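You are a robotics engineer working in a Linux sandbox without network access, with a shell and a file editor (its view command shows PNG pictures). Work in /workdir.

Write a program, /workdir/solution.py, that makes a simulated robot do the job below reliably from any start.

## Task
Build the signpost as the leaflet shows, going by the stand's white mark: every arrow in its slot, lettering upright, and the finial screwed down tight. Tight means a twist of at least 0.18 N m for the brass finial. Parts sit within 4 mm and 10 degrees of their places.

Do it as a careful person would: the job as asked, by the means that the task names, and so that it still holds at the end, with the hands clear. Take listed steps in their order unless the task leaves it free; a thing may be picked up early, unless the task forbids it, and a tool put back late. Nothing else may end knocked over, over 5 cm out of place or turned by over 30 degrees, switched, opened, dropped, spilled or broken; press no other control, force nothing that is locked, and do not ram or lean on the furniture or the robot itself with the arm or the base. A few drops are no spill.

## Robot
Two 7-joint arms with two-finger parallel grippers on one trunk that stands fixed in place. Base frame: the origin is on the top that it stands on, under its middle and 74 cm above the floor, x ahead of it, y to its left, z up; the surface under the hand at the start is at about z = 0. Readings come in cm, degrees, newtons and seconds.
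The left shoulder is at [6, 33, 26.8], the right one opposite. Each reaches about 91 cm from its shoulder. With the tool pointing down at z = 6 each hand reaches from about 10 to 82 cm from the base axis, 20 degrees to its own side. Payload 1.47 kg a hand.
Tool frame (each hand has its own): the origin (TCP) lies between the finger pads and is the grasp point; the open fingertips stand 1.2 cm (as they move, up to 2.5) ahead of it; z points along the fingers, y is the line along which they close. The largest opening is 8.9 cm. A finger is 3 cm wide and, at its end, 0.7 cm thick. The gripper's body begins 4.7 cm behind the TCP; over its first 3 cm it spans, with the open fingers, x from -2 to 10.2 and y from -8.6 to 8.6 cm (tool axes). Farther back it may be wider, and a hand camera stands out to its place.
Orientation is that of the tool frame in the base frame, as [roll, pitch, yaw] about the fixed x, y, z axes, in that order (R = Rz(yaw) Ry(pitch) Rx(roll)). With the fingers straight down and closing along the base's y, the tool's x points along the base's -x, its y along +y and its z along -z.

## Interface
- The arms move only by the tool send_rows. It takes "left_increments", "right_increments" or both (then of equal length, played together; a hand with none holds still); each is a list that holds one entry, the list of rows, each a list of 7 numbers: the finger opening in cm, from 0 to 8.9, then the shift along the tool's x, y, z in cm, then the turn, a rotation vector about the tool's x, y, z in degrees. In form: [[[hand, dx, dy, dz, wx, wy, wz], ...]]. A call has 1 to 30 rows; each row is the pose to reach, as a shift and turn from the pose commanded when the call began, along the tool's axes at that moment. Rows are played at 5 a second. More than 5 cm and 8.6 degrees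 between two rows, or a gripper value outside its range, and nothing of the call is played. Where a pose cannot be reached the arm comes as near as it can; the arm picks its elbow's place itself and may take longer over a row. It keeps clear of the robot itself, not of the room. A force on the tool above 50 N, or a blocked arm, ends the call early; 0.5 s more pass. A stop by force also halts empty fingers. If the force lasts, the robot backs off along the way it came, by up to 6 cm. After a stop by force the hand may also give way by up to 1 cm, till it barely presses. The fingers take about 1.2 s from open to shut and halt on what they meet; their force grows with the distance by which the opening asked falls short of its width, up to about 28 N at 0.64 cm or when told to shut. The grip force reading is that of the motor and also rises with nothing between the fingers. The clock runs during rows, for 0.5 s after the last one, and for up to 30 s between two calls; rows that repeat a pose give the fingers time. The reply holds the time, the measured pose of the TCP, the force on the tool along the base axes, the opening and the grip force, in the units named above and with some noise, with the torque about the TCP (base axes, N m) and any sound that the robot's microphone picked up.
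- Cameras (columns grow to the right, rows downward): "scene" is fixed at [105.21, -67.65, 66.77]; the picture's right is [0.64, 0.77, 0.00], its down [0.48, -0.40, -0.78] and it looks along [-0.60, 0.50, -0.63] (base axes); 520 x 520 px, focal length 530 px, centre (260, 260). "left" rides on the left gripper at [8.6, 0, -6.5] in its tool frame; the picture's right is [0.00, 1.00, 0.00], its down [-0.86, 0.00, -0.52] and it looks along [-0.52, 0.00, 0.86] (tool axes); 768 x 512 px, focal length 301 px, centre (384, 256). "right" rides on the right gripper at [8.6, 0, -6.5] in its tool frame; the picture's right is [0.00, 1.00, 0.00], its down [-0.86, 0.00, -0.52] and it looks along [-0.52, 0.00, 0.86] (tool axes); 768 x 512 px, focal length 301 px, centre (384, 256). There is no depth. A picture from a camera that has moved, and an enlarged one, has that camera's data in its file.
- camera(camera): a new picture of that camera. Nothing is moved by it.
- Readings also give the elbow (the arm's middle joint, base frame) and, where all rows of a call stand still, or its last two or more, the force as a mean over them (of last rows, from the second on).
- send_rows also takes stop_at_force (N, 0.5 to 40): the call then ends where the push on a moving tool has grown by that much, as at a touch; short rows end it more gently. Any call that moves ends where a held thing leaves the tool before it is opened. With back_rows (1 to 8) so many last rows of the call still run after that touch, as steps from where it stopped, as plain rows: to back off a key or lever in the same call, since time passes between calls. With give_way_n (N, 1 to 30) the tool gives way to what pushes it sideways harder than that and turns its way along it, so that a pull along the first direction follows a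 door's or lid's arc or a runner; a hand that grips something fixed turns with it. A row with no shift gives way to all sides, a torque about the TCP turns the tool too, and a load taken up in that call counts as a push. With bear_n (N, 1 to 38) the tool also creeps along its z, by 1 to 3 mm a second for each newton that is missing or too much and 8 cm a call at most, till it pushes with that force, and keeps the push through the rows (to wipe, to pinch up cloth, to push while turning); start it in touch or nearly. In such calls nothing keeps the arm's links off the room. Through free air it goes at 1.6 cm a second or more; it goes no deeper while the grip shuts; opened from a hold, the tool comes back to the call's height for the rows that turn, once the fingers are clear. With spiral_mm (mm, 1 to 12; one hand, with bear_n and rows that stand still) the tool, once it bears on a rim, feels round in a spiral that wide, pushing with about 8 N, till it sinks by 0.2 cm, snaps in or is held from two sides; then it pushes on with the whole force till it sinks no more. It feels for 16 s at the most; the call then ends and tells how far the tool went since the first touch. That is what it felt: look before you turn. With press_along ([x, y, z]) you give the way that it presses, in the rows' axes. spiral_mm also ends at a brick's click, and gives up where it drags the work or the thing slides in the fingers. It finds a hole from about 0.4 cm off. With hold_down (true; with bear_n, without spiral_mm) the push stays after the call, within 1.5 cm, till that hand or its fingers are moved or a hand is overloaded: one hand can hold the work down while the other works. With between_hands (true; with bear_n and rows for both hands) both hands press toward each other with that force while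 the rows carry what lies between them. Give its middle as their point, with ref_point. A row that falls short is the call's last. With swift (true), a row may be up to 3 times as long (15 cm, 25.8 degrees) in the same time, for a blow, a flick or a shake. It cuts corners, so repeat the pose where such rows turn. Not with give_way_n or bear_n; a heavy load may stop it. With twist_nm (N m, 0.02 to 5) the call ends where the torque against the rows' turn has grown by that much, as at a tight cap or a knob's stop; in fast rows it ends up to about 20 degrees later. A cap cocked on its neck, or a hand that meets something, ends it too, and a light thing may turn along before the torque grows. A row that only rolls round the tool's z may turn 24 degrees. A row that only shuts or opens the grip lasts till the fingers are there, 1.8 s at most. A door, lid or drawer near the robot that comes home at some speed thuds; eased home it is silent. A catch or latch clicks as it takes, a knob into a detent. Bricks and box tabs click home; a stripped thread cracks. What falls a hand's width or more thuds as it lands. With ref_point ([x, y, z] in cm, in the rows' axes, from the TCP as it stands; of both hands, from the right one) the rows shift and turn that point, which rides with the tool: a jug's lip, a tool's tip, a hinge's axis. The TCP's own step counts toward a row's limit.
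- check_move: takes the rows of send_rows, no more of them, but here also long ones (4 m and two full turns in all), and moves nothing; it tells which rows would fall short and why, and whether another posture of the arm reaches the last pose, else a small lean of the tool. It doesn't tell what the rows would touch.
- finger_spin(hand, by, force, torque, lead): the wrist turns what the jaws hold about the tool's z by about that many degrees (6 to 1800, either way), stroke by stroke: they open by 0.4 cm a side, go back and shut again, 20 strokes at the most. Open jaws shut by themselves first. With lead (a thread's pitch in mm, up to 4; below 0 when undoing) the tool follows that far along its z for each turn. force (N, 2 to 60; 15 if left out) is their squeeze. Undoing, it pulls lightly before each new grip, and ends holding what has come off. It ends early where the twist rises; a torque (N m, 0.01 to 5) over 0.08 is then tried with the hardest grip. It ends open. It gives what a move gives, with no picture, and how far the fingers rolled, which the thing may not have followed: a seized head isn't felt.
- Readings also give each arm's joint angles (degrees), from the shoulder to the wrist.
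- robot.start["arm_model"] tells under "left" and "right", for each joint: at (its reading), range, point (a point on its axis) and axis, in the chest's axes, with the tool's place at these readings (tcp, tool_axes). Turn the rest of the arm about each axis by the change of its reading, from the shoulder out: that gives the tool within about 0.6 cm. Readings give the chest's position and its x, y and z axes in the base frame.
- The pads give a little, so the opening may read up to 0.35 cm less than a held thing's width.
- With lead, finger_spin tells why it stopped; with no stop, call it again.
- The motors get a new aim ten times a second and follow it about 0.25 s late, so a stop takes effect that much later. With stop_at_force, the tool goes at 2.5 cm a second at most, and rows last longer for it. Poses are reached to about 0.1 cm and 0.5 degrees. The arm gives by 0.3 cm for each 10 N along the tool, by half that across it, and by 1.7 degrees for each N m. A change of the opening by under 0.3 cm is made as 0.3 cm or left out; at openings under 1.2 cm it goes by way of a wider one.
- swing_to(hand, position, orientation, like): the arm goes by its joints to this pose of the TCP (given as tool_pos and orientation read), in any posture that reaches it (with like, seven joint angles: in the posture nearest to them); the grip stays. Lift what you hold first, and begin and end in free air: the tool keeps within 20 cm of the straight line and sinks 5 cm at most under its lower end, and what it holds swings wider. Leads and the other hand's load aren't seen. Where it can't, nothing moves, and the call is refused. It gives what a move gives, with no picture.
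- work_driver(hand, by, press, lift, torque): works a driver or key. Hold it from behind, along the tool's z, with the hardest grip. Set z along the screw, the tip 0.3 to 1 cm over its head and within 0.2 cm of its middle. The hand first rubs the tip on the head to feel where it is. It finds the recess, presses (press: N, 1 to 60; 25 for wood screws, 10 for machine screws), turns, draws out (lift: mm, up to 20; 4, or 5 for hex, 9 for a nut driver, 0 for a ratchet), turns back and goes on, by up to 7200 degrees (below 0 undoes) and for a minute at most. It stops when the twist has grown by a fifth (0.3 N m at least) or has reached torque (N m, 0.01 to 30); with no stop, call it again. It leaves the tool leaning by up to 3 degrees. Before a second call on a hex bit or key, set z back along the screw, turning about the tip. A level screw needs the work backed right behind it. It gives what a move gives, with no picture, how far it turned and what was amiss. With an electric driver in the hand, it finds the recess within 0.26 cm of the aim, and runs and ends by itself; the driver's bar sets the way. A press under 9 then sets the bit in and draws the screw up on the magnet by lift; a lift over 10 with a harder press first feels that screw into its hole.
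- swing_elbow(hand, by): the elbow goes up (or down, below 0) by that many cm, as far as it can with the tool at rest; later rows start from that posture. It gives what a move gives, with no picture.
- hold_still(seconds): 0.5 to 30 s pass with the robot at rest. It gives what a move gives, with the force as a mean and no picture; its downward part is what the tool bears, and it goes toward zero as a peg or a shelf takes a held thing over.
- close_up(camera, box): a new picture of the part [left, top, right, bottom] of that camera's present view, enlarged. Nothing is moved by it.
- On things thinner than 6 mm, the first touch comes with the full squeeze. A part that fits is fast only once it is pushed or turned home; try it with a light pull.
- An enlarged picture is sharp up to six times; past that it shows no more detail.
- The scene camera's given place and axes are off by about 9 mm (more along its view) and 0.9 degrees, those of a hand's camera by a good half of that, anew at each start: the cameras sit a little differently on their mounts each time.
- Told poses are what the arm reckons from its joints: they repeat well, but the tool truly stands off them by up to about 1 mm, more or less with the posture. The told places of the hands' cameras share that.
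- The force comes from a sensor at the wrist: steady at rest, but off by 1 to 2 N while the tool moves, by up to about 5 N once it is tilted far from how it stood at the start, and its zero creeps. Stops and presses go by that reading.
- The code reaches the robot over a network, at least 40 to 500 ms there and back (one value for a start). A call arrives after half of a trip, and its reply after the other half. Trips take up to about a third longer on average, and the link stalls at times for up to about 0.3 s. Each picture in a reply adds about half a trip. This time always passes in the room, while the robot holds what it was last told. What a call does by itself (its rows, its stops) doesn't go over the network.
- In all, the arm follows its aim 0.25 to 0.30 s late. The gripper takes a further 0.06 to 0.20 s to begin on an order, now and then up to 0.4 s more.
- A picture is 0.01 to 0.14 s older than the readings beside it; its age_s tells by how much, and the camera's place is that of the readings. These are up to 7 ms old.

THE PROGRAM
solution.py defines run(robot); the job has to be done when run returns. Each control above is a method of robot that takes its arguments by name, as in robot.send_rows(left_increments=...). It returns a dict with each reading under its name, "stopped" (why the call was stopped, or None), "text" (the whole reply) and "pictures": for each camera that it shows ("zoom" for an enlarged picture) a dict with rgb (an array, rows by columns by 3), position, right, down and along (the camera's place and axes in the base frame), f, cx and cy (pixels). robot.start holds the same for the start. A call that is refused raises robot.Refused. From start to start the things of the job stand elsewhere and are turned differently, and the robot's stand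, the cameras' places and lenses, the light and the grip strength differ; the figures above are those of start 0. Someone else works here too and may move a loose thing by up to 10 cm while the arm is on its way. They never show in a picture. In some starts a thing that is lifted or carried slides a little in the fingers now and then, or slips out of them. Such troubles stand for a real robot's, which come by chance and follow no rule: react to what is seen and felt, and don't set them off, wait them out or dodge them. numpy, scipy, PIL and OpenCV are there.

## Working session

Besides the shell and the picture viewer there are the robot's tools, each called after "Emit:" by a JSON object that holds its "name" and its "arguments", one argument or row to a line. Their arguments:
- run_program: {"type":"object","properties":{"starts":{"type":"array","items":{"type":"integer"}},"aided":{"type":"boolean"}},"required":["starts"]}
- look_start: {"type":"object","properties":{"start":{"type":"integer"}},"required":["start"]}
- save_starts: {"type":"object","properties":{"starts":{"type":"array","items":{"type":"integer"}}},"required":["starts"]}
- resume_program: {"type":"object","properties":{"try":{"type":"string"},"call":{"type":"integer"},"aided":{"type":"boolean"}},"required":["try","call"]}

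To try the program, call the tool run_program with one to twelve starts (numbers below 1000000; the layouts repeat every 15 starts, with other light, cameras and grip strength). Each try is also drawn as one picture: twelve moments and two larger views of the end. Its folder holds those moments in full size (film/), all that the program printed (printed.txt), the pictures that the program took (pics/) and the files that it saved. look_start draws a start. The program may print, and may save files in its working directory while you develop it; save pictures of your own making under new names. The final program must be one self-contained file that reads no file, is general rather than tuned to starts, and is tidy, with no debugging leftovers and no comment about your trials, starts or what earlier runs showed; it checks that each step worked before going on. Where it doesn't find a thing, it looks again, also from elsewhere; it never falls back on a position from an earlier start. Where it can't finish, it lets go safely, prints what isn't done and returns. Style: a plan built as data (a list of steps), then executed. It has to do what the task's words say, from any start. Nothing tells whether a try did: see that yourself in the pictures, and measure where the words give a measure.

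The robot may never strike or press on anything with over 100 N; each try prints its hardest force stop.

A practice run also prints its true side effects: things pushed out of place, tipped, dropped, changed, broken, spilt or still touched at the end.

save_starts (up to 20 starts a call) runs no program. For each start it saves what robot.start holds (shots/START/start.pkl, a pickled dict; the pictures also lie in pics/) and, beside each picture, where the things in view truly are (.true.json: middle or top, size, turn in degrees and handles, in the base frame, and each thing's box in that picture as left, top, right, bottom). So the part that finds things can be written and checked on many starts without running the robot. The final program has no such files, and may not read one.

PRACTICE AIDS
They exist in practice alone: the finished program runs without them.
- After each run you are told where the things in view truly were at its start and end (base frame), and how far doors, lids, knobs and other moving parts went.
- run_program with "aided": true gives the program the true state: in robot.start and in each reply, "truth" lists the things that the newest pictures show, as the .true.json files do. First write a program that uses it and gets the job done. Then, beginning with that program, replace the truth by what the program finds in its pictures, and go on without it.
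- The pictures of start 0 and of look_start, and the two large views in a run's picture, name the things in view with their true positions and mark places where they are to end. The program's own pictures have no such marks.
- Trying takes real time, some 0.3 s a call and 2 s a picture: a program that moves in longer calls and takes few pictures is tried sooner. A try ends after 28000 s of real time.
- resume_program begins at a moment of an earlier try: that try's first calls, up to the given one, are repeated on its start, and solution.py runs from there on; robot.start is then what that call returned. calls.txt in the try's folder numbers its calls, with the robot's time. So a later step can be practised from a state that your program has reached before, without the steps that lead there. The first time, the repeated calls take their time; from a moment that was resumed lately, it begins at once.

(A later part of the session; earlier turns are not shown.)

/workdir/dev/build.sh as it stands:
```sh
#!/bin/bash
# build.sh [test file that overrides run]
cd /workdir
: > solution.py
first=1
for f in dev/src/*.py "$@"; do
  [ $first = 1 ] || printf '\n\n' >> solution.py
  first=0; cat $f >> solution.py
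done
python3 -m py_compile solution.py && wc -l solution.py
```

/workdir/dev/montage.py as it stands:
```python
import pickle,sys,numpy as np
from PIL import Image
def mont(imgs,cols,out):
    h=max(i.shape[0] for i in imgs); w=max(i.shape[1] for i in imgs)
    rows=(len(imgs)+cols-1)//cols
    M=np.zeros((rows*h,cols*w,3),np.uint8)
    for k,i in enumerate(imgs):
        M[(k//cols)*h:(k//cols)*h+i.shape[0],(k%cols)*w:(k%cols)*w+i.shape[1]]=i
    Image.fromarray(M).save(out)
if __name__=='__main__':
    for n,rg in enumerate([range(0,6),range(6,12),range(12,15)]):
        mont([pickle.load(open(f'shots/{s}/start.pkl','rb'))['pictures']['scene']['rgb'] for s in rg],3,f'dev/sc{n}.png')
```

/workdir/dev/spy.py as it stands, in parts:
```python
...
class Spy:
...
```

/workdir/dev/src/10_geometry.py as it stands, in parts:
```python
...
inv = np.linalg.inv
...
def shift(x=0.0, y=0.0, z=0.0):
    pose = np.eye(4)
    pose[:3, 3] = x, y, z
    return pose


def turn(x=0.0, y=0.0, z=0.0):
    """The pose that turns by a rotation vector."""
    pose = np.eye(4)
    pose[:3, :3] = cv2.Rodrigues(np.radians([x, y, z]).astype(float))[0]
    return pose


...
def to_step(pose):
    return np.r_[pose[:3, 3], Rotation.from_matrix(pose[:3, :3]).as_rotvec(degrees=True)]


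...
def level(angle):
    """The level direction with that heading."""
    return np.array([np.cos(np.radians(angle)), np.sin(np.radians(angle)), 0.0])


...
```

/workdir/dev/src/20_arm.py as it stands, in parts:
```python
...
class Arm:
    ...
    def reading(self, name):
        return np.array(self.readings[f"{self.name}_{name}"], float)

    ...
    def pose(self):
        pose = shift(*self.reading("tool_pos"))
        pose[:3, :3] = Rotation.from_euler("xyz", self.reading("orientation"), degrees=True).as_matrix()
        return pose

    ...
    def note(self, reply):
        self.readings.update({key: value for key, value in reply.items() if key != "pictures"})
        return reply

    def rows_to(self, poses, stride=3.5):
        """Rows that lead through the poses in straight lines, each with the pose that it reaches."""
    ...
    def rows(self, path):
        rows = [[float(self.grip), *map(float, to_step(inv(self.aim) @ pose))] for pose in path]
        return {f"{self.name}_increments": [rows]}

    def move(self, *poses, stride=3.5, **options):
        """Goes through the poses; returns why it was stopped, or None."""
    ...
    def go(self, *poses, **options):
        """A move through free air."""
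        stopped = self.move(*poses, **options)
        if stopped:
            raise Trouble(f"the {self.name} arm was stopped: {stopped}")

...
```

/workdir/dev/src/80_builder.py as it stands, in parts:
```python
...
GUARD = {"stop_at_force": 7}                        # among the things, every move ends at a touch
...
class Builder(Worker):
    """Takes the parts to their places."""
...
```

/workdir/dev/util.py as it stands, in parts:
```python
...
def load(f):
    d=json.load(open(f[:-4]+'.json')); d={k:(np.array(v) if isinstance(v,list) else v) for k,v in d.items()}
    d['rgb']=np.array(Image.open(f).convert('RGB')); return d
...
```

```bash
cd /workdir && cut -c1-260 runs/015_start1/log.txt | sed -n '1,135p' | grep -v ' pic ' | cut -c1-230 | tail -n 100; ls runs/015_start1 runs/015_start1/pics | tr '\n' ' '
```

```text
3 swing_to left {'position': [28.0, 52.0, 42.0], 'orientation': [180.0, 0.0, 0.0], 'like': [-40.8, -32.6, 0.0, 114.7, 0.0, 97.9, -40.8]} -> [27.94, 51.98, 42.04] [180.0, -0.1, 0.0] F [0.3, -0.3, -0.2] T [0.03, 0.04, 0.0] o 8.88 0.
4 send_rows right {'rows': 3, 'last': [8.9, 0.0, 0.0, 0.0, 0.0, -0.0, 0.0]} -> [48.0, -43.39, 40.01] [-180.0, 0.0, -179.9] F [-0.2, 0.0, -0.3] T [0.0, -0.03, 0.0] o 8.88 0.0 
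5 swing_to right {'position': [20.7, 13.6, 41.2], 'orientation': [173.3, -2.4, 45.3], 'like': [75.8, 5.8, 0.4, 79.7, -7.1, 95.9, 30.4]} -> [20.64, 13.51, 41.16] [173.3, -2.4, 45.6] F [0.0, 0.1, -0.1] T [-0.01, 0.01, -0.01] o 8.88 
7 swing_to right {'position': [40.5, -5.3, 43.2], 'orientation': [175.1, -2.1, 45.2], 'like': [41.2, -5.9, 0.2, 90.4, -4.7, 93.1, -4.0]} -> [40.41, -5.25, 43.23] [175.1, -1.9, 45.2] F [-0.1, 0.1, -0.1] T [0.0, -0.01, -0.01] o 8.88
9 swing_to right {'position': [59.7, -28.7, 38.9], 'orientation': [175.2, -4.0, 45.3], 'like': [5.0, 8.1, 0.0, 82.1, -1.1, 83.6, -40.0]} -> [59.63, -28.64, 38.91] [175.2, -3.8, 45.3] F [0.0, 0.1, -0.3] T [-0.01, -0.01, 0.0] o 8.88
11 swing_to right {'position': [52.5, -47.4, 40.3], 'orientation': [-172.7, -28.0, 41.6], 'like': [-30.0, -1.3, -1.1, 94.7, 28.9, 86.0, -76.3]} -> [52.48, -47.28, 40.32] [-172.9, -28.1, 41.8] F [-0.2, -0.1, 0.1] T [0.03, -0.01, 0.
13 swing_to right {'position': [34.0, -28.5, 42.3], 'orientation': [-173.0, -27.5, 41.8], 'like': [-8.8, -47.9, -2.3, 130.2, 24.3, 86.3, -53.1]} -> [34.01, -28.52, 42.32] [-173.0, -27.4, 41.8] F [-0.3, -0.3, 0.1] T [0.04, -0.03, -
15 swing_to right {'position': [24.2, 1.3, 43.8], 'orientation': [-178.8, 3.8, 80.2], 'like': [62.0, -10.0, 0.0, 92.0, 0.0, 102.0, -18.1]} -> [24.22, 1.29, 43.86] [-178.9, 3.9, 80.2] F [0.3, -0.3, 0.1] T [0.05, 0.04, -0.01] o 8.88
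16 swing_to right {'position': [16.8, -7.8, 40.4], 'orientation': [179.6, -25.8, 75.2], 'like': [104.9, -65.3, -17.6, 138.9, -24.7, 80.3, 17.6]} -> [16.86, -7.81, 40.44] [179.7, -25.8, 75.3] F [-0.3, -0.5, -0.1] T [0.07, -0.04, -0
18 swing_to right {'position': [24.2, 1.3, 43.8], 'orientation': [-178.8, 3.8, 79.0], 'like': [62.0, -10.0, 0.0, 92.0, 0.0, 102.0, -16.9]} -> [24.17, 1.23, 43.86] [-179.0, 3.8, 79.0] F [-0.2, -0.3, 0.1] T [0.05, -0.03, 0.0] o 8.88
19 swing_to right {'position': [52.5, -38.6, 44.4], 'orientation': [175.8, 28.5, 43.0], 'like': [5.1, 21.4, 1.0, 54.3, -24.6, 122.8, -48.1]} -> [52.51, -38.51, 44.42] [175.8, 28.4, 42.9] F [-0.1, -0.1, 0.0] T [0.01, -0.02, -0.01] 
21 swing_to right {'position': [45.8, -11.0, 40.4], 'orientation': [180.0, 0.0, 128.2], 'like': [29.0, -2.8, -0.0, 91.1, 0.0, 91.7, -99.3]} -> [45.74, -10.79, 40.37] [179.9, -0.1, 128.2] F [0.1, -0.1, -0.1] T [0.03, 0.03, -0.01] o
23 swing_to right {'position': [33.5, -16.4, 38.5], 'orientation': [-153.2, -22.5, 27.3], 'like': [-2.7, -44.7, 6.7, 135.9, 38.7, 82.2, -33.6]} -> [33.54, -16.39, 38.55] [-153.2, -22.6, 27.4] F [-0.4, -0.2, -0.1] T [0.06, -0.04, -
25 swing_to right {'position': [49.4, -8.3, 37.9], 'orientation': [178.9, 9.1, 38.1], 'like': [30.7, 14.5, 0.1, 72.5, -2.3, 101.9, -7.5]} -> [49.37, -8.2, 37.85] [179.0, 9.3, 38.1] F [-0.3, -0.8, -0.1] T [0.12, -0.04, -0.02] o 8.8
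27 swing_to right {'position': [48.6, -13.4, 40.9], 'orientation': [152.7, -1.3, 38.9], 'like': [37.2, -4.7, 1.1, 97.2, -27.2, 86.4, 1.2]} -> [48.61, -13.37, 40.9] [152.9, -1.6, 38.8] F [-0.2, -0.1, -0.2] T [0.01, -0.02, 0.01] o 8
29 swing_to right {'position': [46.5, -11.9, 40.4], 'orientation': [180.0, 0.0, -51.8], 'like': [27.5, -2.4, -0.0, 90.7, 0.0, 91.7, 79.3]} -> [46.52, -11.91, 40.39] [180.0, 0.0, -52.0] F [-0.1, -0.3, 0.1] T [0.05, -0.02, 0.0] o 8.
31 swing_to right {'position': [42.9, -15.0, 40.0], 'orientation': [-180.0, 8.0, -131.8], 'like': [24.2, -17.9, -0.1, 108.9, 3.3, 81.8, 155.6]} -> [42.96, -15.02, 39.99] [179.9, 8.1, -132.0] F [-0.3, -0.2, 0.1] T [0.03, -0.04, 0.0
33 swing_to right {'position': [41.1, -51.1, 41.0], 'orientation': [180.0, 31.7, -150.0], 'like': [-42.3, -25.6, -1.7, 119.1, 30.3, 78.6, 102.1]} -> [41.09, -51.09, 40.98] [180.0, 31.7, -150.1] F [-0.2, -0.3, -0.5] T [0.05, -0.04,
35 swing_to right {'position': [66.5, -41.2, 36.4], 'orientation': [180.0, 5.7, -90.0], 'like': [-10.3, 35.8, 0.1, 44.2, 5.7, 101.0, 80.9]} -> [66.46, -41.16, 36.43] [-179.7, 5.6, -89.8] F [0.0, -0.6, 0.1] T [0.09, 0.0, -0.01] o 8
37 swing_to right {'position': [55.6, -15.8, 41.0], 'orientation': [180.0, 31.7, 90.0], 'like': [32.6, 27.8, 0.4, 52.5, -29.4, 115.1, -66.1]} -> [55.62, -15.84, 40.97] [179.9, 31.6, 90.0] F [0.0, -0.3, -0.1] T [0.03, 0.0, 0.0] o 8
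39 swing_to right {'position': [51.5, -42.7, 36.4], 'orientation': [180.0, 5.7, 150.0], 'like': [-11.2, -6.9, 0.0, 103.6, -1.9, 77.9, -160.8]} -> [51.5, -42.66, 36.39] [179.9, 5.8, 150.0] F [-0.3, -0.3, -0.1] T [0.04, -0.04, 0.0] 
41 swing_to right {'position': [43.2, -27.1, 41.0], 'orientation': [180.0, 31.7, 180.0], 'like': [-31.4, -50.9, 27.0, 134.2, 28.0, 62.3, 166.0]} -> [43.23, -27.07, 40.95] [-179.8, 31.6, -179.8] F [-0.2, -0.3, -0.3] T [0.04, -0.04,
43 swing_to right {'position': [70.1, -31.2, 36.4], 'orientation': [-180.0, 5.7, -120.0], 'like': [-0.6, 44.2, 0.3, 30.7, 4.9, 102.2, 120.8]} -> [70.07, -31.19, 36.31] [179.9, 5.8, -119.9] F [-0.2, 0.0, -0.3] T [-0.01, -0.04, -0.0
45 swing_to right {'position': [17.8, -21.9, 37.9], 'orientation': [138.2, 5.2, 175.4], 'like': [-51.9, -75.0, 0.5, 146.0, 42.6, 131.2, 153.4]} -> [17.77, -21.88, 37.95] [138.1, 5.1, 175.2] F [-0.4, -0.4, -0.2] T [0.07, -0.04, -0.
47 swing_to right {'position': [36.3, -4.5, 38.8], 'orientation': [180.0, 19.7, -60.0], 'like': [32.8, -13.6, -0.7, 107.4, 19.6, 85.7, 90.7]} -> [36.34, -4.57, 38.73] [179.8, 19.8, -60.3] F [-0.3, -0.1, 0.0] T [0.01, -0.04, -0.02]
49 swing_to right {'position': [32.0, 11.4, 38.8], 'orientation': [180.0, 19.7, 30.0], 'like': [55.0, 32.2, -0.0, 44.4, 9.6, 121.0, 28.6]} -> [32.02, 11.41, 38.74] [-179.9, 19.4, 29.9] F [0.0, -0.1, -0.4] T [0.0, 0.0, -0.01] o 8.8
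51 swing_to right {'position': [15.2, 9.5, 36.0], 'orientation': [-169.8, 3.0, -179.5], 'like': [80.2, 0.1, 0.2, 93.7, -4.7, 95.7, -99.9]} -> [15.17, 9.4, 36.06] [-169.8, 3.1, -179.5] F [0.2, 0.0, -0.6] T [-0.01, 0.03, 0.0] o 8.88
#### saved s0 after call 52
==== collar at 5.4 cm 2.0156141645069354
53 send_rows right {'rows': 3, 'last': [8.9, 0.0, -0.0, 0.0, 0.0, 0.0, 0.0]} -> [15.21, 9.36, 36.08] [-169.9, 3.1, -179.5] F [-0.1, -0.1, -0.3] T [0.01, -0.02, 0.0] o 8.88 0.1 
54 swing_to right {'position': [61.2, -22.2, 32.2], 'orientation': [-179.9, 37.5, -135.4], 'like': [7.8, -3.6, -3.1, 117.4, 35.8, 41.5, 118.0]} -> [61.21, -22.15, 32.28] [179.9, 37.4, -135.5] F [-0.6, -0.2, -0.4] T [0.05, -0.09, -
55 check_move right {} -> None None F None T None o None None 
stand 0.0 0 [ 0.77 -0.22 -0.    0.   -0.    0.  ]
57 send_rows right {'rows': 3, 'last': [3.9, 0.0, 0.0, -0.0, -0.0, 0.0, -0.0]} -> [61.21, -22.16, 32.28] [179.9, 37.4, -135.5] F [-0.5, -0.1, -0.2] T [0.02, -0.06, -0.03] o 3.88 0.0 
58 send_rows right {'stop_at_force': 7, 'rows': 6, 'last': [3.9, 11.16, 0.02, 14.53, -0.0, 0.0, -0.0]} -> [61.19, -22.18, 13.9] [179.9, 37.4, -135.4] F [-0.4, -0.3, -0.1] T [0.04, -0.04, -0.01] o 3.88 0.1 
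sight collar 0.93 96 [ 0.02  0.14 -0.04  0.09  0.04  0.44]
60 send_rows right {'stop_at_force': 7, 'rows': 3, 'last': [3.9, 5.09, -0.02, 6.86, -0.3, -0.09, -0.33]} -> [61.38, -22.12, 5.33] [179.9, 37.5, -135.0] F [-0.5, -0.2, -0.1] T [0.03, -0.05, -0.02] o 3.88 0.1 
61 send_rows right {'rows': 3, 'last': [0.0, -0.0, 0.0, 0.0, -0.0, 0.0, -0.0]} -> [61.38, -22.12, 5.37] [179.9, 37.5, -135.0] F [-0.5, -0.4, 0.3] T [0.03, -0.05, -0.02] o 3.0 21.8 
62 send_rows right {'rows': 15, 'last': [0.0, -16.29, 0.02, -21.36, 0.3, 0.09, 0.33]} -> [61.16, -22.16, 32.29] [180.0, 37.4, -135.5] F [-0.2, 0.0, -0.3] T [0.01, -0.02, -0.02] o 3.0 21.4 
hold collar 0.82 57 [ 0.07 -0.09  0.07  3.79 -0.19  0.2 ]
64 swing_to right {'position': [42.5, -19.7, 43.8], 'orientation': [178.0, 3.5, -10.0], 'like': [20.0, -10.0, 0.0, 92.0, 0.0, 102.0, 30.0]} -> [42.38, -19.65, 43.9] [177.7, 3.5, -10.1] F [-0.1, 0.0, -0.4] T [0.0, -0.01, -0.01] o 3
65 swing_to right {'position': [46.0, -10.2, 32.2], 'orientation': [179.7, 33.6, 106.0], 'like': [44.5, 6.4, 0.6, 96.9, -29.2, 93.8, -58.4]} -> [45.96, -10.11, 32.23] [179.7, 33.4, 106.0] F [-0.2, -0.1, -0.4] T [0.0, -0.03, 0.01] 
66 check_move right {} -> None None F None T None o None None 
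stand 0.86 169 [0.02 0.03 0.   0.   0.   0.05]
68 send_rows right {'stop_at_force': 7, 'rows': 2, 'last': [0.0, 2.43, -0.0, 3.66, -0.0, 0.0, 0.0]} -> [45.97, -10.19, 27.85] [179.6, 33.4, 105.9] F [-0.3, 0.0, -0.2] T [-0.01, -0.04, 0.02] o 3.0 21.7 
69 send_rows right {'rows': 3, 'last': [0.0, 0.91, 4.37, -0.58, -0.0, 0.0, 0.0]} -> [49.94, -7.91, 27.83] [179.7, 33.4, 105.9] F [-0.2, -0.1, -0.5] T [-0.02, -0.03, 0.02] o 3.0 21.7 
hold collar 0.86 25 [-0.06 -0.02  0.07 -2.48 -0.02 -0.13]
71 send_rows right {'rows': 4, 'last': [0.0, -1.82, -8.74, 1.16, -0.0, 0.0, 0.0]} -> [42.07, -12.45, 27.84] [179.6, 33.4, 105.9] F [-0.1, 0.1, -0.3] T [-0.03, -0.02, -0.01] o 3.0 22.2 
hold collar 0.86 27 [-0.07 -0.   -0.08 -1.22  0.02 -0.1 ]
73 send_rows right {'rows': 2, 'last': [0.0, 0.91, 4.37, -0.58, -0.0, 0.0, 0.0]} -> [46.03, -10.14, 27.87] [179.6, 33.4, 105.9] F [-0.1, 0.2, -0.3] T [-0.04, -0.02, 0.0] o 3.0 21.7 
socket 0.85 482 [ 0.    0.01  0.01 -0.03 -0.01  0.8 ]
74 send_rows right {'rows': 6, 'last': [0.0, 1.65, -0.15, 2.33, -0.64, -3.68, -0.83]} -> [45.83, -10.14, 24.92] [179.6, 37.2, 106.9] F [-0.1, 0.0, -0.4] T [-0.02, -0.01, 0.0] o 3.0 21.6 
75 send_rows right {'rows': 5, 'last': [0.0, -0.03, 0.01, 0.02, -0.0, -0.0, -0.0]} -> [45.82, -10.15, 24.99] [179.6, 37.2, 106.9] F [-0.1, -0.3, -0.3] T [0.02, -0.02, 0.01] o 3.0 21.9 
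76 send_rows right {'rows': 5, 'last': [0.0, -0.03, 0.02, 0.02, -0.0, -0.0, -0.0]} -> [45.89, -10.2, 25.01] [179.6, 37.2, 106.9] F [0.0, -0.3, -0.1] T [0.03, 0.0, 0.0] o 3.0 21.3 
77 send_rows right {'rows': 6, 'last': [0.0, 0.03, -0.03, -0.02, -0.0, -0.0, -0.0]} -> [45.85, -10.18, 25.0] [179.6, 37.2, 106.9] F [-0.3, 0.1, -0.5] T [-0.05, -0.04, 0.02] o 3.0 22.0 
hold collar 0.85 36 [ 0.07  0.08 -0.05 -3.12 -0.45 -0.22]
socket 0.85 580 [-0.02 -0.01  0.01 -0.02 -0.01  0.04]
79 send_rows right {'rows': 6, 'last': [0.0, 0.19, 0.04, -0.12, -0.52, -3.12, 0.05]} -> [45.86, -9.9, 24.92] [179.1, 40.5, 106.7] F [-0.3, -0.1, -0.3] T [0.0, -0.04, 0.02] o 3.0 21.8 
80 send_rows right {'rows': 6, 'last': [0.0, -0.04, -0.05, 0.04, 0.0, 0.0, -0.0]} -> [45.77, -10.0, 24.96] [179.1, 40.5, 106.8] F [-0.4, -0.2, -0.3] T [0.01, -0.05, 0.04] o 3.0 22.1 
81 send_rows right {'rows': 6, 'last': [0.0, 0.01, 0.07, -0.01, 0.0, 0.0, -0.0]} -> [45.84, -9.94, 24.99] [179.1, 40.5, 106.8] F [0.2, -0.2, -0.4] T [0.01, 0.02, -0.01] o 3.0 22.2 
82 send_rows right {'rows': 6, 'last': [0.0, -0.02, -0.02, 0.02, 0.0, 0.0, -0.0]} -> [45.82, -9.97, 24.95] [179.1, 40.5, 106.8] F [-0.3, -0.2, -0.4] T [0.0, -0.04, 0.02] o 3.0 21.9 
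83 send_rows right {'stop_at_force': 3, 'rows': 9, 'last': [0.0, 0.65, -0.01, 0.76, 0.0, 0.0, -0.0]} -> [45.85, -10.02, 24.04] [179.1, 40.5, 106.8] F [-0.6, -0.5, -0.4] T [0.02, -0.07, 0.06] o 3.0 21.9 stopped in row 9 (right hand
RIM -0.43133419014469965
socket 0.85 580 [ 0.   -0.    0.   -0.01 -0.01 -0.01]
84 send_rows right {'rows': 7, 'last': [0.0, -0.57, -0.0, -0.74, -0.1, 0.11, -0.03]} -> [45.83, -9.94, 25.02] [179.1, 40.5, 106.7] F [-0.3, -0.1, -0.3] T [0.0, -0.03, 0.03] o 3.0 22.0 
85 send_rows right {'rows': 5, 'last': [0.0, -0.02, -0.01, 0.02, 0.0, 0.0, -0.0]} -> [45.83, -9.93, 25.0] [179.1, 40.5, 106.7] F [-0.1, 0.0, -0.3] T [-0.01, -0.01, 0.01] o 3.0 20.9 
86 send_rows right {'rows': 6, 'last': [0.0, -0.03, -0.01, 0.02, 0.0, 0.0, -0.0]} -> [45.88, -9.99, 25.01] [179.1, 40.5, 106.7] F [-0.3, -0.1, -0.5] T [-0.02, -0.03, 0.02] o 3.0 22.2 
87 send_rows right {'rows': 5, 'last': [0.0, 0.03, -0.04, -0.02, 0.0, 0.0, -0.0]} -> [45.78, -9.95, 24.99] [179.1, 40.5, 106.7] F [-0.2, -0.1, -0.5] T [-0.02, -0.03, 0.02] o 3.0 21.8 
hold collar 0.9 36 [-0.02  0.05  0.04  0.96  0.77 -0.07]
socket 0.85 688 [-0.02  0.    0.   -0.01 -0.01  0.01]
89 send_rows right {'rows': 5, 'last': [0.0, 0.06, 0.07, -0.04, 0.54, 0.96, -0.54]} -> [45.84, -9.91, 25.0] [179.7, 39.3, 107.4] F [-0.2, -0.1, -0.5] T [-0.01, -0.02, 0.02] o 3.0 22.0 
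90 send_rows right {'rows': 6, 'last': [0.0, -0.02, -0.05, 0.02, -0.0, 0.0, 0.0]} -> [45.79, -9.98, 24.95] [179.7, 39.3, 107.4] F [-0.1, 0.1, -0.7] T [-0.06, -0.03, 0.0] o 3.0 22.0 
91 send_rows right {'rows': 6, 'last': [0.0, 0.02, 0.02, -0.02, -0.0, 0.0, 0.0]} -> [45.81, -9.95, 24.96] [179.7, 39.3, 107.5] F [0.1, 0.0, -0.6] T [-0.04, 0.0, -0.01] o 3.0 21.8 
92 send_rows right {'stop_at_force': 3, 'rows': 9, 'last': [0.0, 0.64, 0.0, 0.77, -0.0, 0.0, 0.0]} -> [45.85, -9.99, 24.2] [179.7, 39.3, 107.4] F [0.4, -0.4, 0.4] T [-0.04, 0.0, -0.01] o 3.0 21.6 stopped in row 9 (right hand): the
RIM -0.27101898464188423
socket 0.85 688 [ 0.   -0.    0.   -0.   -0.01  0.01]
93 send_rows right {'rows': 7, 'last': [0.0, -0.45, 0.04, -0.62, 0.22, -0.14, -0.13]} -> [45.82, -9.86, 24.96] [-179.8, 39.6, 107.8] F [0.1, 0.1, -0.2] T [-0.02, 0.02, -0.01] o 3.0 21.4 
94 send_rows right {'rows': 6, 'last': [0.0, -0.06, 0.03, 0.05, 0.0, -0.0, -0.0]} -> [45.88, -9.93, 24.94] [-179.8, 39.6, 107.8] F [-0.3, 0.0, -0.5] T [-0.04, -0.04, 0.02] o 3.0 21.6 
hold collar 0.86 36 [-0.    0.03  0.02 -0.95  0.18  0.13]
socket 0.85 788 [-0.01  0.    0.01 -0.   -0.01 -0.01]
96 send_rows right {'rows': 5, 'last': [0.0, 0.13, -0.02, -0.06, 0.23, -0.95, -0.01]} -> [45.82, -9.84, 24.91] [-179.7, 40.3, 107.9] F [-0.2, -0.2, -0.4] T [-0.01, -0.03, 0.03] o 3.0 22.1 
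97 send_rows right {'rows': 4, 'last': [0.0, -0.03, 0.03, 0.03, 0.18, -0.08, 0.24]} -> [45.84, -9.88, 24.99] [-179.6, 40.3, 107.4] F [-0.2, -0.2, -0.4] T [0.0, -0.03, 0.02] o 3.0 21.7 
98 send_rows right {'rows': 5, 'last': [0.0, -0.0, 0.03, 0.0, -0.0, -0.0, -0.0]} -> [45.86, -9.85, 24.94] [-179.6, 40.3, 107.4] F [-0.2, -0.1, -0.8] T [-0.05, -0.03, 0.01] o 3.0 21.6 
99 send_rows right {'rows': 5, 'last': [0.0, -0.02, 0.0, 0.02, -0.0, -0.0, -0.0]} -> [45.89, -9.88, 25.0] [-179.6, 40.3, 107.4] F [0.0, 0.1, -0.5] T [-0.04, 0.0, 0.0] o 3.0 22.2 
100 send_rows right {'stop_at_force': 3, 'rows': 9, 'last': [0.0, 0.65, 0.0, 0.76, -0.0, -0.0, -0.0]} -> [45.89, -9.93, 24.16] [-179.7, 40.3, 107.4] F [0.3, -0.3, -0.2] T [-0.07, -0.02, 0.0] o 3.0 21.9 stopped in row 9 (right hand
RIM -0.27360912240405355
socket 0.85 788 [ 0.  0.  0.  0. -0. -0.]
101 send_rows right {'rows': 7, 'last': [0.0, -0.43, -0.11, -0.65, -0.15, -0.08, -0.14]} -> [45.78, -9.84, 24.94] [-179.6, 40.3, 107.4] F [-0.4, -0.1, -0.4] T [-0.02, -0.04, 0.04] o 3.0 21.8 
102 send_rows right {'rows': 6, 'last': [0.0, -0.02, -0.02, 0.02, -0.0, 0.0, 0.0]} -> [45.73, -9.88, 24.88] [-179.6, 40.3, 107.4] F [-0.2, 0.0, -0.5] T [-0.03, -0.02, 0.03] o 3.0 22.3 
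103 send_rows right {'rows': 6, 'last': [0.0, -0.0, 0.04, 0.0, -0.0, 0.0, 0.0]} -> [45.78, -9.78, 24.98] [-179.6, 40.3, 107.4] F [0.0, -0.1, -0.3] T [0.01, 0.01, 0.01] o 3.0 22.0 
104 send_rows right {'rows': 6, 'last': [0.0, -0.06, -0.04, 0.05, -0.0, 0.0, 0.0]} -> [45.81, -9.92, 24.93] [-179.6, 40.3, 107.4] F [-0.3, -0.1, -0.2] T [0.0, -0.02, 0.03] o 3.0 22.3 
hold collar 0.89 36 [ 0.01 -0.02 -0.04 -0.18 -0.03  0.14]
socket 0.85 885 [-0.01  0.    0.    0.01 -0.01 -0.02]
106 send_rows right {'rows': 5, 'last': [0.0, 0.06, 0.03, -0.1, 0.08, -0.18, 0.14]} -> [45.81, -9.81, 24.96] [-179.6, 41.0, 107.5] F [-0.4, 0.0, -0.4] T [-0.02, -0.05, 0.05] o 3.0 22.1 
107 send_rows right {'rows': 5, 'last': [0.0, -0.04, -0.05, 0.02, -0.1, 0.44, 0.07]} -> [45.69, -9.87, 24.98] [-179.6, 40.3, 107.5] F [-0.3, -0.3, -0.4] T [0.0, -0.04, 0.04] o 3.0 22.2 
108 send_rows right {'rows': 6, 'last': [0.0, -0.03, 0.09, 0.03, -0.0, 0.0, -0.0]} -> [45.83, -9.86, 24.97] [-179.6, 40.3, 107.5] F [-0.2, -0.2, -0.4] T [0.0, -0.02, 0.03] o 3.0 22.9 
109 send_rows right {'rows': 6, 'last': [0.0, -0.01, -0.05, 0.01, -0.0, 0.0, -0.0]} -> [45.79, -9.92, 24.98] [-179.6, 40.3, 107.5] F [-0.1, 0.2, -0.3] T [-0.04, -0.01, 0.01] o 3.0 22.1 
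110 send_rows right {'stop_at_force': 3, 'rows': 9, 'last': [0.0, 0.64, 0.0, 0.76, -0.0, 0.0, -0.0]} -> [45.85, -9.96, 24.15] [-179.7, 40.3, 107.4] F [0.9, -0.5, 0.1] T [0.0, -0.07, 0.03] o 3.0 21.9 stopped in row 9 (right hand): 
RIM -0.32564928311443
socket 0.85 885 [ 0.    0.    0.    0.   -0.01  0.  ]
runs/015_start1: calls.txt film film.png log.txt pics printed.txt s0.pkl solution.py  runs/015_start1/pics: 000_left.json 000_left.png 000_right.json 000_right.png 000_scene.json 000_scene.png 008_zoom.json 008_zoom.png 010_zoom.json 010_zoom.png 013_zoom.json 013_zoom.png 015_zoom.json 015_zoom.png 018_zoom.json 018_zoom.png 022_zoom.json 022_zoom.png 026_zoom.json 026_zoom.png 028_zoom.json 028_zoom.png 031_zoom.json 031_zoom.png 033_zoom.json 033_zoom.png 036_zoom.json 036_zoom.png 038_zoom.json 038_zoom.png 041_zoom.json 041_zoom.png 044_zoom.json 044_zoom.png 046_zoom.json 046_zoom.png 049_zoom.json 049_zoom.png 051_zoom.json 051_zoom.png 054_zoom.json 054_zoom.png 056_zoom.json 056_zoom.png 059_zoom.json 059_zoom.png 061_zoom.json 061_zoom.png 064_zoom.json 064_zoom.png 067_zoom.json 067_zoom.png 072_zoom.json 072_zoom.png 076_zoom.json 076_zoom.png 081_zoom.json 081_zoom.png 086_zoom.json 086_zoom.png 090_zoom.json 090_zoom.png 092_zoom.json 092_zoom.png 099_zoom.json 099_zoom.png 111_zoom.json 111_zoom.png 119_zoom.json 119_zoom.png 131_zoom.json 131_zoom.png 142_zoom.json 142_zoom.png 154_zoom.json 154_zoom.png 
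```

```bash
cd /workdir && P=runs/015_start1/pics && python3 dev/m.py 3 0.62 $P/076_zoom.png $P/081_zoom.png $P/086_zoom.png $P/090_zoom.png $P/092_zoom.png $P/099_zoom.png && grep -m1 'stopped in row' runs/015_start1/log.txt | cut -c200-700; cat dev/m.py
```

```text
.9 stopped in row 9 (right hand): the force on the tool changed by as much as was asked; the commanded pose now lies on the row's line, as far along as the tool got
#!/usr/bin/env python3
"""m.py cols scale files... -> dev/a.png"""
import sys,numpy as np,cv2
sys.path.insert(0,'/workdir/dev')
from montage import *
cols=int(sys.argv[1]); sc=float(sys.argv[2]); ims=[]
for f in sys.argv[3:]:
    a=np.array(Image.open(f).convert('RGB'))
    if sc!=1: a=cv2.resize(a,None,fx=sc,fy=sc,interpolation=cv2.INTER_AREA if sc<1 else cv2.INTER_CUBIC)
    cv2.putText(a,f.split('/')[-1][:-4],(4,14),0,.5,(0,255,255),1)
    ims.append(a)
mont(ims,cols,'/workdir/dev/a.png')
```

View /workdir/dev/a.png

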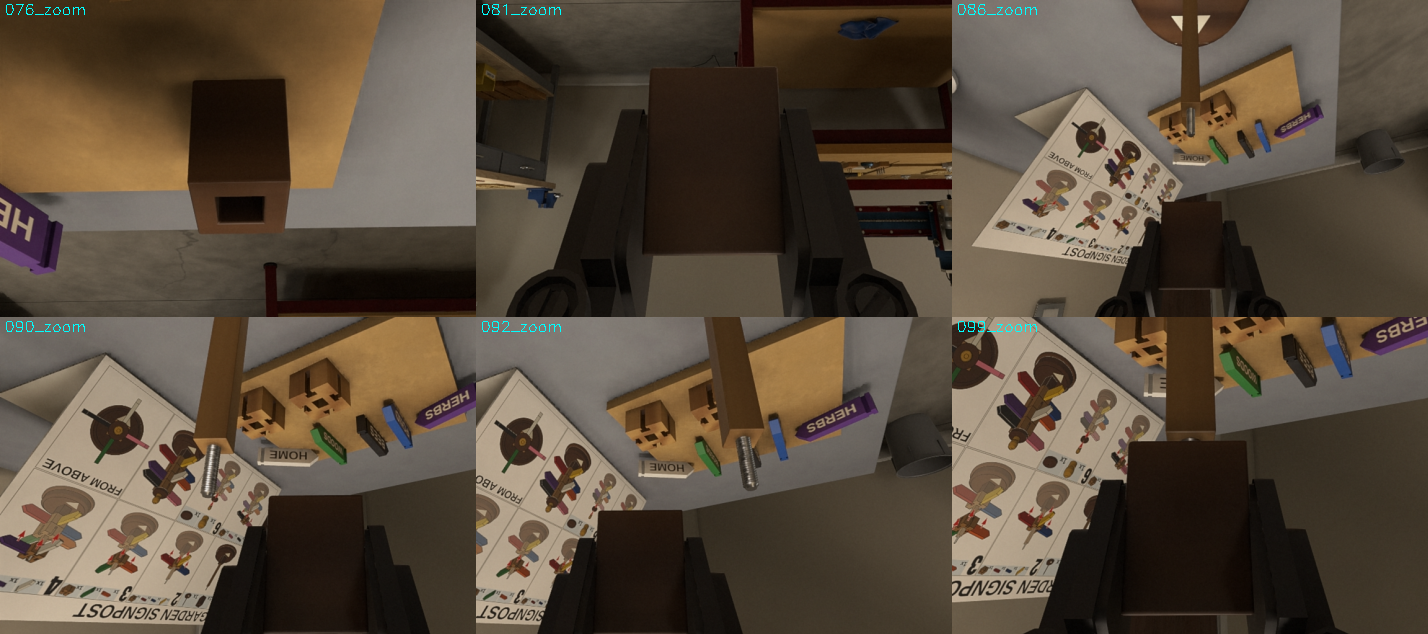

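```bash
cd /workdir && sed -n '85,92p' runs/015_start1/calls.txt | cut -c1-250; cat runs/015_start1/pics/099_zoom.json | tr -d ' \n' | cut -c1-600
```

```text
85 185.2 s send_rows
86 187.3 s send_rows
87 189.3 s send_rows
88 189.9 s close_up
89 192.1 s send_rows
90 194.2 s send_rows
91 196.4 s send_rows
92 199.2 s send_rows
{"position":[42.68,0.14,24.98],"right":[0.9557,0.2941,0.0041],"down":[0.1048,-0.3536,0.9295],"along":[0.2749,-0.8879,-0.3687],"f":693.3,"cx":387.5,"cy":147.6,"age_s":0.098}
```

```bash
cd /workdir && cat > dev/t_x.py <<'EOF'
def run(robot):
    robot=Spy(robot); R=dict(pickle.load(open('/workdir/shots/1/start.pkl','rb'))); R.update({k:v for k,v in robot.start.items() if k!='pictures'}); robot.start=R
    w=Builder(robot); a=w.right; a.grip=0; T=shift(z=2)@a.aim; a.go(T)
    def e(tag): print(tag,np.round((a.pose[:3,3]-a.aim[:3,3])*100).astype(int),to_step(a.pose@inv(a.aim))[3:].round(1),end=' | ')
    def raw(*P,stride=3.5,hold=0,**o):
        path=a.rows_to(P,stride); path+=path[-1:]*hold; a.note(robot.send_rows(**a.rows(path),**o)); a.aim=path[-1]
    for way in (0,90,200):
        raw(shift(*4.5*level(way))@T); raw(T); e('back')
        for k in range(2): raw(T,hold=3); e('hold')
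        for k in range(2): raw(shift(z=1)@T,T,stride=.5); e('updown')
        raw(shift(z=-.5)@T,stride=.12); e('slow'); raw(shift(z=-1)@T,stride=.12,stop_at_force=3); e('slow'); print()
    for k in range(6):
        T=shift(y=.03)@T; raw(shift(z=1)@T,T,stride=.5); e('step')
    print()
    for k in range(6):
        T=shift(y=-.03)@T; raw(T,hold=2); e('nud')
    print()
    for k in range(4):
        T=shift(x=.03*(-1)**k)@T; raw(*[shift(*r*level(200*i))@T for i,r in enumerate((.3,.25,.2,.15,.1,.05,0))],hold=1); e('dither')
EOF
dev/build.sh dev/spy.py dev/t_x.py
```

```text
1897 solution.py
```

Emit:
{"name": "resume_program", "arguments": {
  "try": "015_start1",
  "call": 73
}}

```text
start 1: the program ran to its end; ended at 237 s after 41 calls; force stops 0; side effects: post collar is still touched; picture: runs/016_start1/film.png
truly, at the start (base frame, cm): signpost stand middle [46.3, -11.4, 11.6], turned 16.0 degrees; post collar middle [62.2, -21.2, 3.7], turned 135.0 degrees; slotted block middle [55.9, -27.6, 3.4], turned 139.0 degrees; slotted block middle [38.3, 7.9, 3.4], turned -118.0 degrees; slotted block middle [49.5, -33.9, 3.4], turned 132.0 degrees; slotted block middle [29.7, -2.7, 3.4], turned -103.0 degrees; arrow sign middle [28.4, 9.1, 3.0], turned -52.0 degrees; arrow sign middle [68.1, -32.3, 3.0], turned 135.0 degrees; arrow sign middle [18.4, 3.5, 3.0], turned 126.0 degrees; arrow sign middle [60.7, -39.6, 3.0], turned 135.0 degrees; arrow sign middle [31.2, 15.4, 3.0], turned -61.0 degrees; arrow sign middle [72.4, -27.1, 3.0], turned -114.0 degrees; arrow sign middle [55.6, -45.1, 3.0], turned 10.0 degrees; arrow sign middle [23.9, 7.1, 3.0], turned 126.0 degrees; arrow sign middle [66.4, -36.4, 3.0], turned -44.0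 degrees; brass finial middle [12.7, 0.7, 3.4], turned 135.0 degrees
truly, at the end (base frame, cm): signpost stand middle [46.3, -11.4, 11.6], turned 16.0 degrees; post collar middle [46.4, -11.2, 28.1], turned 16.0 degrees; slotted block middle [55.9, -27.6, 3.4], turned 139.0 degrees; slotted block middle [38.3, 7.9, 3.4], turned -118.0 degrees; slotted block middle [49.5, -33.9, 3.4], turned 132.0 degrees; slotted block middle [29.7, -2.7, 3.4], turned -103.0 degrees; arrow sign middle [28.4, 9.1, 3.0], turned -52.0 degrees; arrow sign middle [68.1, -32.3, 3.0], turned 135.0 degrees; arrow sign middle [18.4, 3.5, 3.0], turned 126.0 degrees; arrow sign middle [60.7, -39.6, 3.0], turned 135.0 degrees; arrow sign middle [31.2, 15.4, 3.0], turned -61.0 degrees; arrow sign middle [72.4, -27.1, 3.0], turned -114.0 degrees; arrow sign middle [55.6, -45.1, 3.0], turned 10.0 degrees; arrow sign middle [23.9, 7.1, 3.0], turned 126.0 degrees; arrow sign middle [66.4, -36.4, 3.0], turned -44.0 degrees; brass finial middle [12.7, 0.7, 3.4], turned 135.0 degrees
back [-3 -1 -4] [-0.  0.  0.] | hold [ 6 -5 -2] [-0.  0.  0.] | hold [ 6 -5 -2] [-0.  0.  0.] | updown [ 0  3 -5] [-0.   0.1 -0.1] | updown [-4 -2 -3] [-0.   0.1 -0.1] | slow [0 5 0] [-0.  0.  0.] | slow [1 2 1] [-0.  0.  0.] | 
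back [-5 -2 -1] [-0.   0.1 -0.1] | hold [-5  5  0] [-0.  0.  0.] | hold [-5  5  0] [-0.  0.  0.] | updown [ 1  0 -2] [-0.   0.1 -0.1] | updown [ 3  2 -3] [-0.   0.1 -0.1] | slow [3 5 1] [-0.  0.  0.] | slow [ 3  2 -7] [-0.   0.1 -0.1] | 
back [1 2 1] [-0.  0.  0.] | hold [ 0  2 -2] [-0.  0.  0.] | hold [ 0  2 -2] [-0.  0.  0.] | updown [ 0  3 -1] [-0.   0.1 -0.1] | updown [ 1  5 -3] [-0.   0.1 -0.1] | slow [3 7 2] [-0.  0.  0.] | slow [ 2  9 -2] [-0.  0.  0.] | 
step [ 2  3 -5] [-0.   0.1 -0.1] | step [ 4  3 -3] [-0.   0.1 -0.1] | step [ 5  1 -5] [-0.   0.1 -0.1] | step [ 2  3 -3] [-0.   0.1 -0.1] | step [ 3  1 -3] [-0.   0.1 -0.1] | step [5 2 5] [-0.  0.  0.] | 
nud [5 6 5] [-0.  0.  0.] | nud [-1  2  4] [-0.  0.  0.] | nud [-1  5  4] [-0.  0.  0.] | nud [-1  8  4] [-0.  0.  0.] | nud [ 8  4 -9] [-0.   0.1 -0.1] | nud [ 8  8 -7] [-0.  0.  0.] | 
dither [ 3  5 -4] [-0.  0.  0.] | dither [ 2  2 -1] [-0.  0.  0.] | dither [-1  3 -4] [-0.  0.  0.] | dither [ 5  1 -3] [-0.  0.  0.] |
```

```bash
cd /workdir && cat > dev/t_x.py <<'EOF'
def run(robot):
    robot=Spy(robot); R=dict(pickle.load(open('/workdir/shots/1/start.pkl','rb'))); R.update({k:v for k,v in robot.start.items() if k!='pictures'}); robot.start=R
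    w=Builder(robot); a=w.right; a.grip=0
    T=shift(*a.aim[:3,3])@turn(z=106.3)@turn(y=37.5)@turn(x=180); a.go(shift(z=.5)@T,shift(z=.2)@T)
    r=a.note(robot.send_rows(**a.rows([a.aim]*3),bear_n=6,spiral_mm=3,press_along=(-a.aim[2,:3]).tolist()))
    print(r['text']); a.aim=a.pose
    for k in range(4):
        s=a.move(shift(z=-3)@a.aim,**GUARD); print(a.pose[:3,3],a.reading('ft_force'),s)
        if s: break
EOF
dev/build.sh dev/spy.py dev/t_x.py
```

```text
1887 solution.py
```

Emit:
{"name": "resume_program", "arguments": {
  "try": "015_start1",
  "call": 73
}}

```text
start 1: the program ran to its end; ended at 183 s after 6 calls; force stops 0; side effects: post collar is still touched; picture: runs/017_start1/film.png
truly, at the start (base frame, cm): signpost stand middle [46.3, -11.4, 11.6], turned 16.0 degrees; post collar middle [62.2, -21.2, 3.7], turned 135.0 degrees; slotted block middle [55.9, -27.6, 3.4], turned 139.0 degrees; slotted block middle [38.3, 7.9, 3.4], turned -118.0 degrees; slotted block middle [49.5, -33.9, 3.4], turned 132.0 degrees; slotted block middle [29.7, -2.7, 3.4], turned -103.0 degrees; arrow sign middle [28.4, 9.1, 3.0], turned -52.0 degrees; arrow sign middle [68.1, -32.3, 3.0], turned 135.0 degrees; arrow sign middle [18.4, 3.5, 3.0], turned 126.0 degrees; arrow sign middle [60.7, -39.6, 3.0], turned 135.0 degrees; arrow sign middle [31.2, 15.4, 3.0], turned -61.0 degrees; arrow sign middle [72.4, -27.1, 3.0], turned -114.0 degrees; arrow sign middle [55.6, -45.1, 3.0], turned 10.0 degrees; arrow sign middle [23.9, 7.1, 3.0], turned 126.0 degrees; arrow sign middle [66.4, -36.4, 3.0], turned -44.0 degrees; brass finial middle [12.7, 0.7, 3.4], turned 135.0 degrees
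truly, at the end (base frame, cm): signpost stand middle [46.3, -11.4, 11.6], turned 16.0 degrees; post collar middle [46.4, -11.5, 6.4], turned 16.0 degrees; slotted block middle [55.9, -27.6, 3.4], turned 139.0 degrees; slotted block middle [38.3, 7.9, 3.4], turned -118.0 degrees; slotted block middle [49.5, -33.9, 3.4], turned 132.0 degrees; slotted block middle [29.7, -2.7, 3.4], turned -103.0 degrees; arrow sign middle [28.4, 9.1, 3.0], turned -52.0 degrees; arrow sign middle [68.1, -32.3, 3.0], turned 135.0 degrees; arrow sign middle [18.4, 3.5, 3.0], turned 126.0 degrees; arrow sign middle [60.7, -39.6, 3.0], turned 135.0 degrees; arrow sign middle [31.2, 15.4, 3.0], turned -61.0 degrees; arrow sign middle [72.4, -27.1, 3.0], turned -114.0 degrees; arrow sign middle [55.6, -45.1, 3.0], turned 10.0 degrees; arrow sign middle [23.9, 7.1, 3.0], turned 126.0 degrees; arrow sign middle [66.4, -36.4, 3.0], turned -44.0 degrees; post roof middle [19.4, -9.8, 2.4], turned -64.0 degrees
clock: 174.6
left_tool_pos: [28.0, 51.98, 42.01]
left_orientation: [-179.9, -0.1, -0.1]
left_ft_force: [0.3, 0.0, -0.2]
left_mean force: [0.29, 0.0, -0.14]
left_wrist_torque: [0.0, 0.04, 0.0]
left_opening: 8.88
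left_grasp_force: 0.0
left_joint angles: [-41.4, -32.8, 0.3, 114.9, 0.2, 97.8, -41.1]
left_elbow: [-2.59, 25.4, 54.31]
right_tool_pos: [45.99, -10.19, 20.03]
right_orientation: [-179.8, 37.6, 106.2]
right_ft_force: [-0.1, -0.1, -0.4]
right_mean force: [-0.16, -0.14, -0.44]
right_wrist_torque: [0.0, -0.02, 0.0]
right_opening: 3.0
right_grasp_force: 21.9
right_joint angles: [40.4, 13.0, 5.4, 108.9, -33.5, 81.2, -48.0]
right_elbow: [14.61, -25.12, 54.2]
right joints allow a turn about the tool's z of: [220.0, -130.0]
chest position: [-0.0, 0.01, 26.79]
chest axes: [[1.0, 0.0, 0.0], [0.0, 1.0, 0.0], [0.0, 0.0, 1.0]]
[ 45.98 -10.2   17.06] [-0.2 -0.1 -0.5] None
[ 45.99 -10.22  14.05] [-0.1 -0.3 -0.5] None
[ 46.01 -10.22  11.06] [-1.   0.  -0.2] None
[ 46.   -10.24   8.06] [-0.6  0.2 -0.1] None
```

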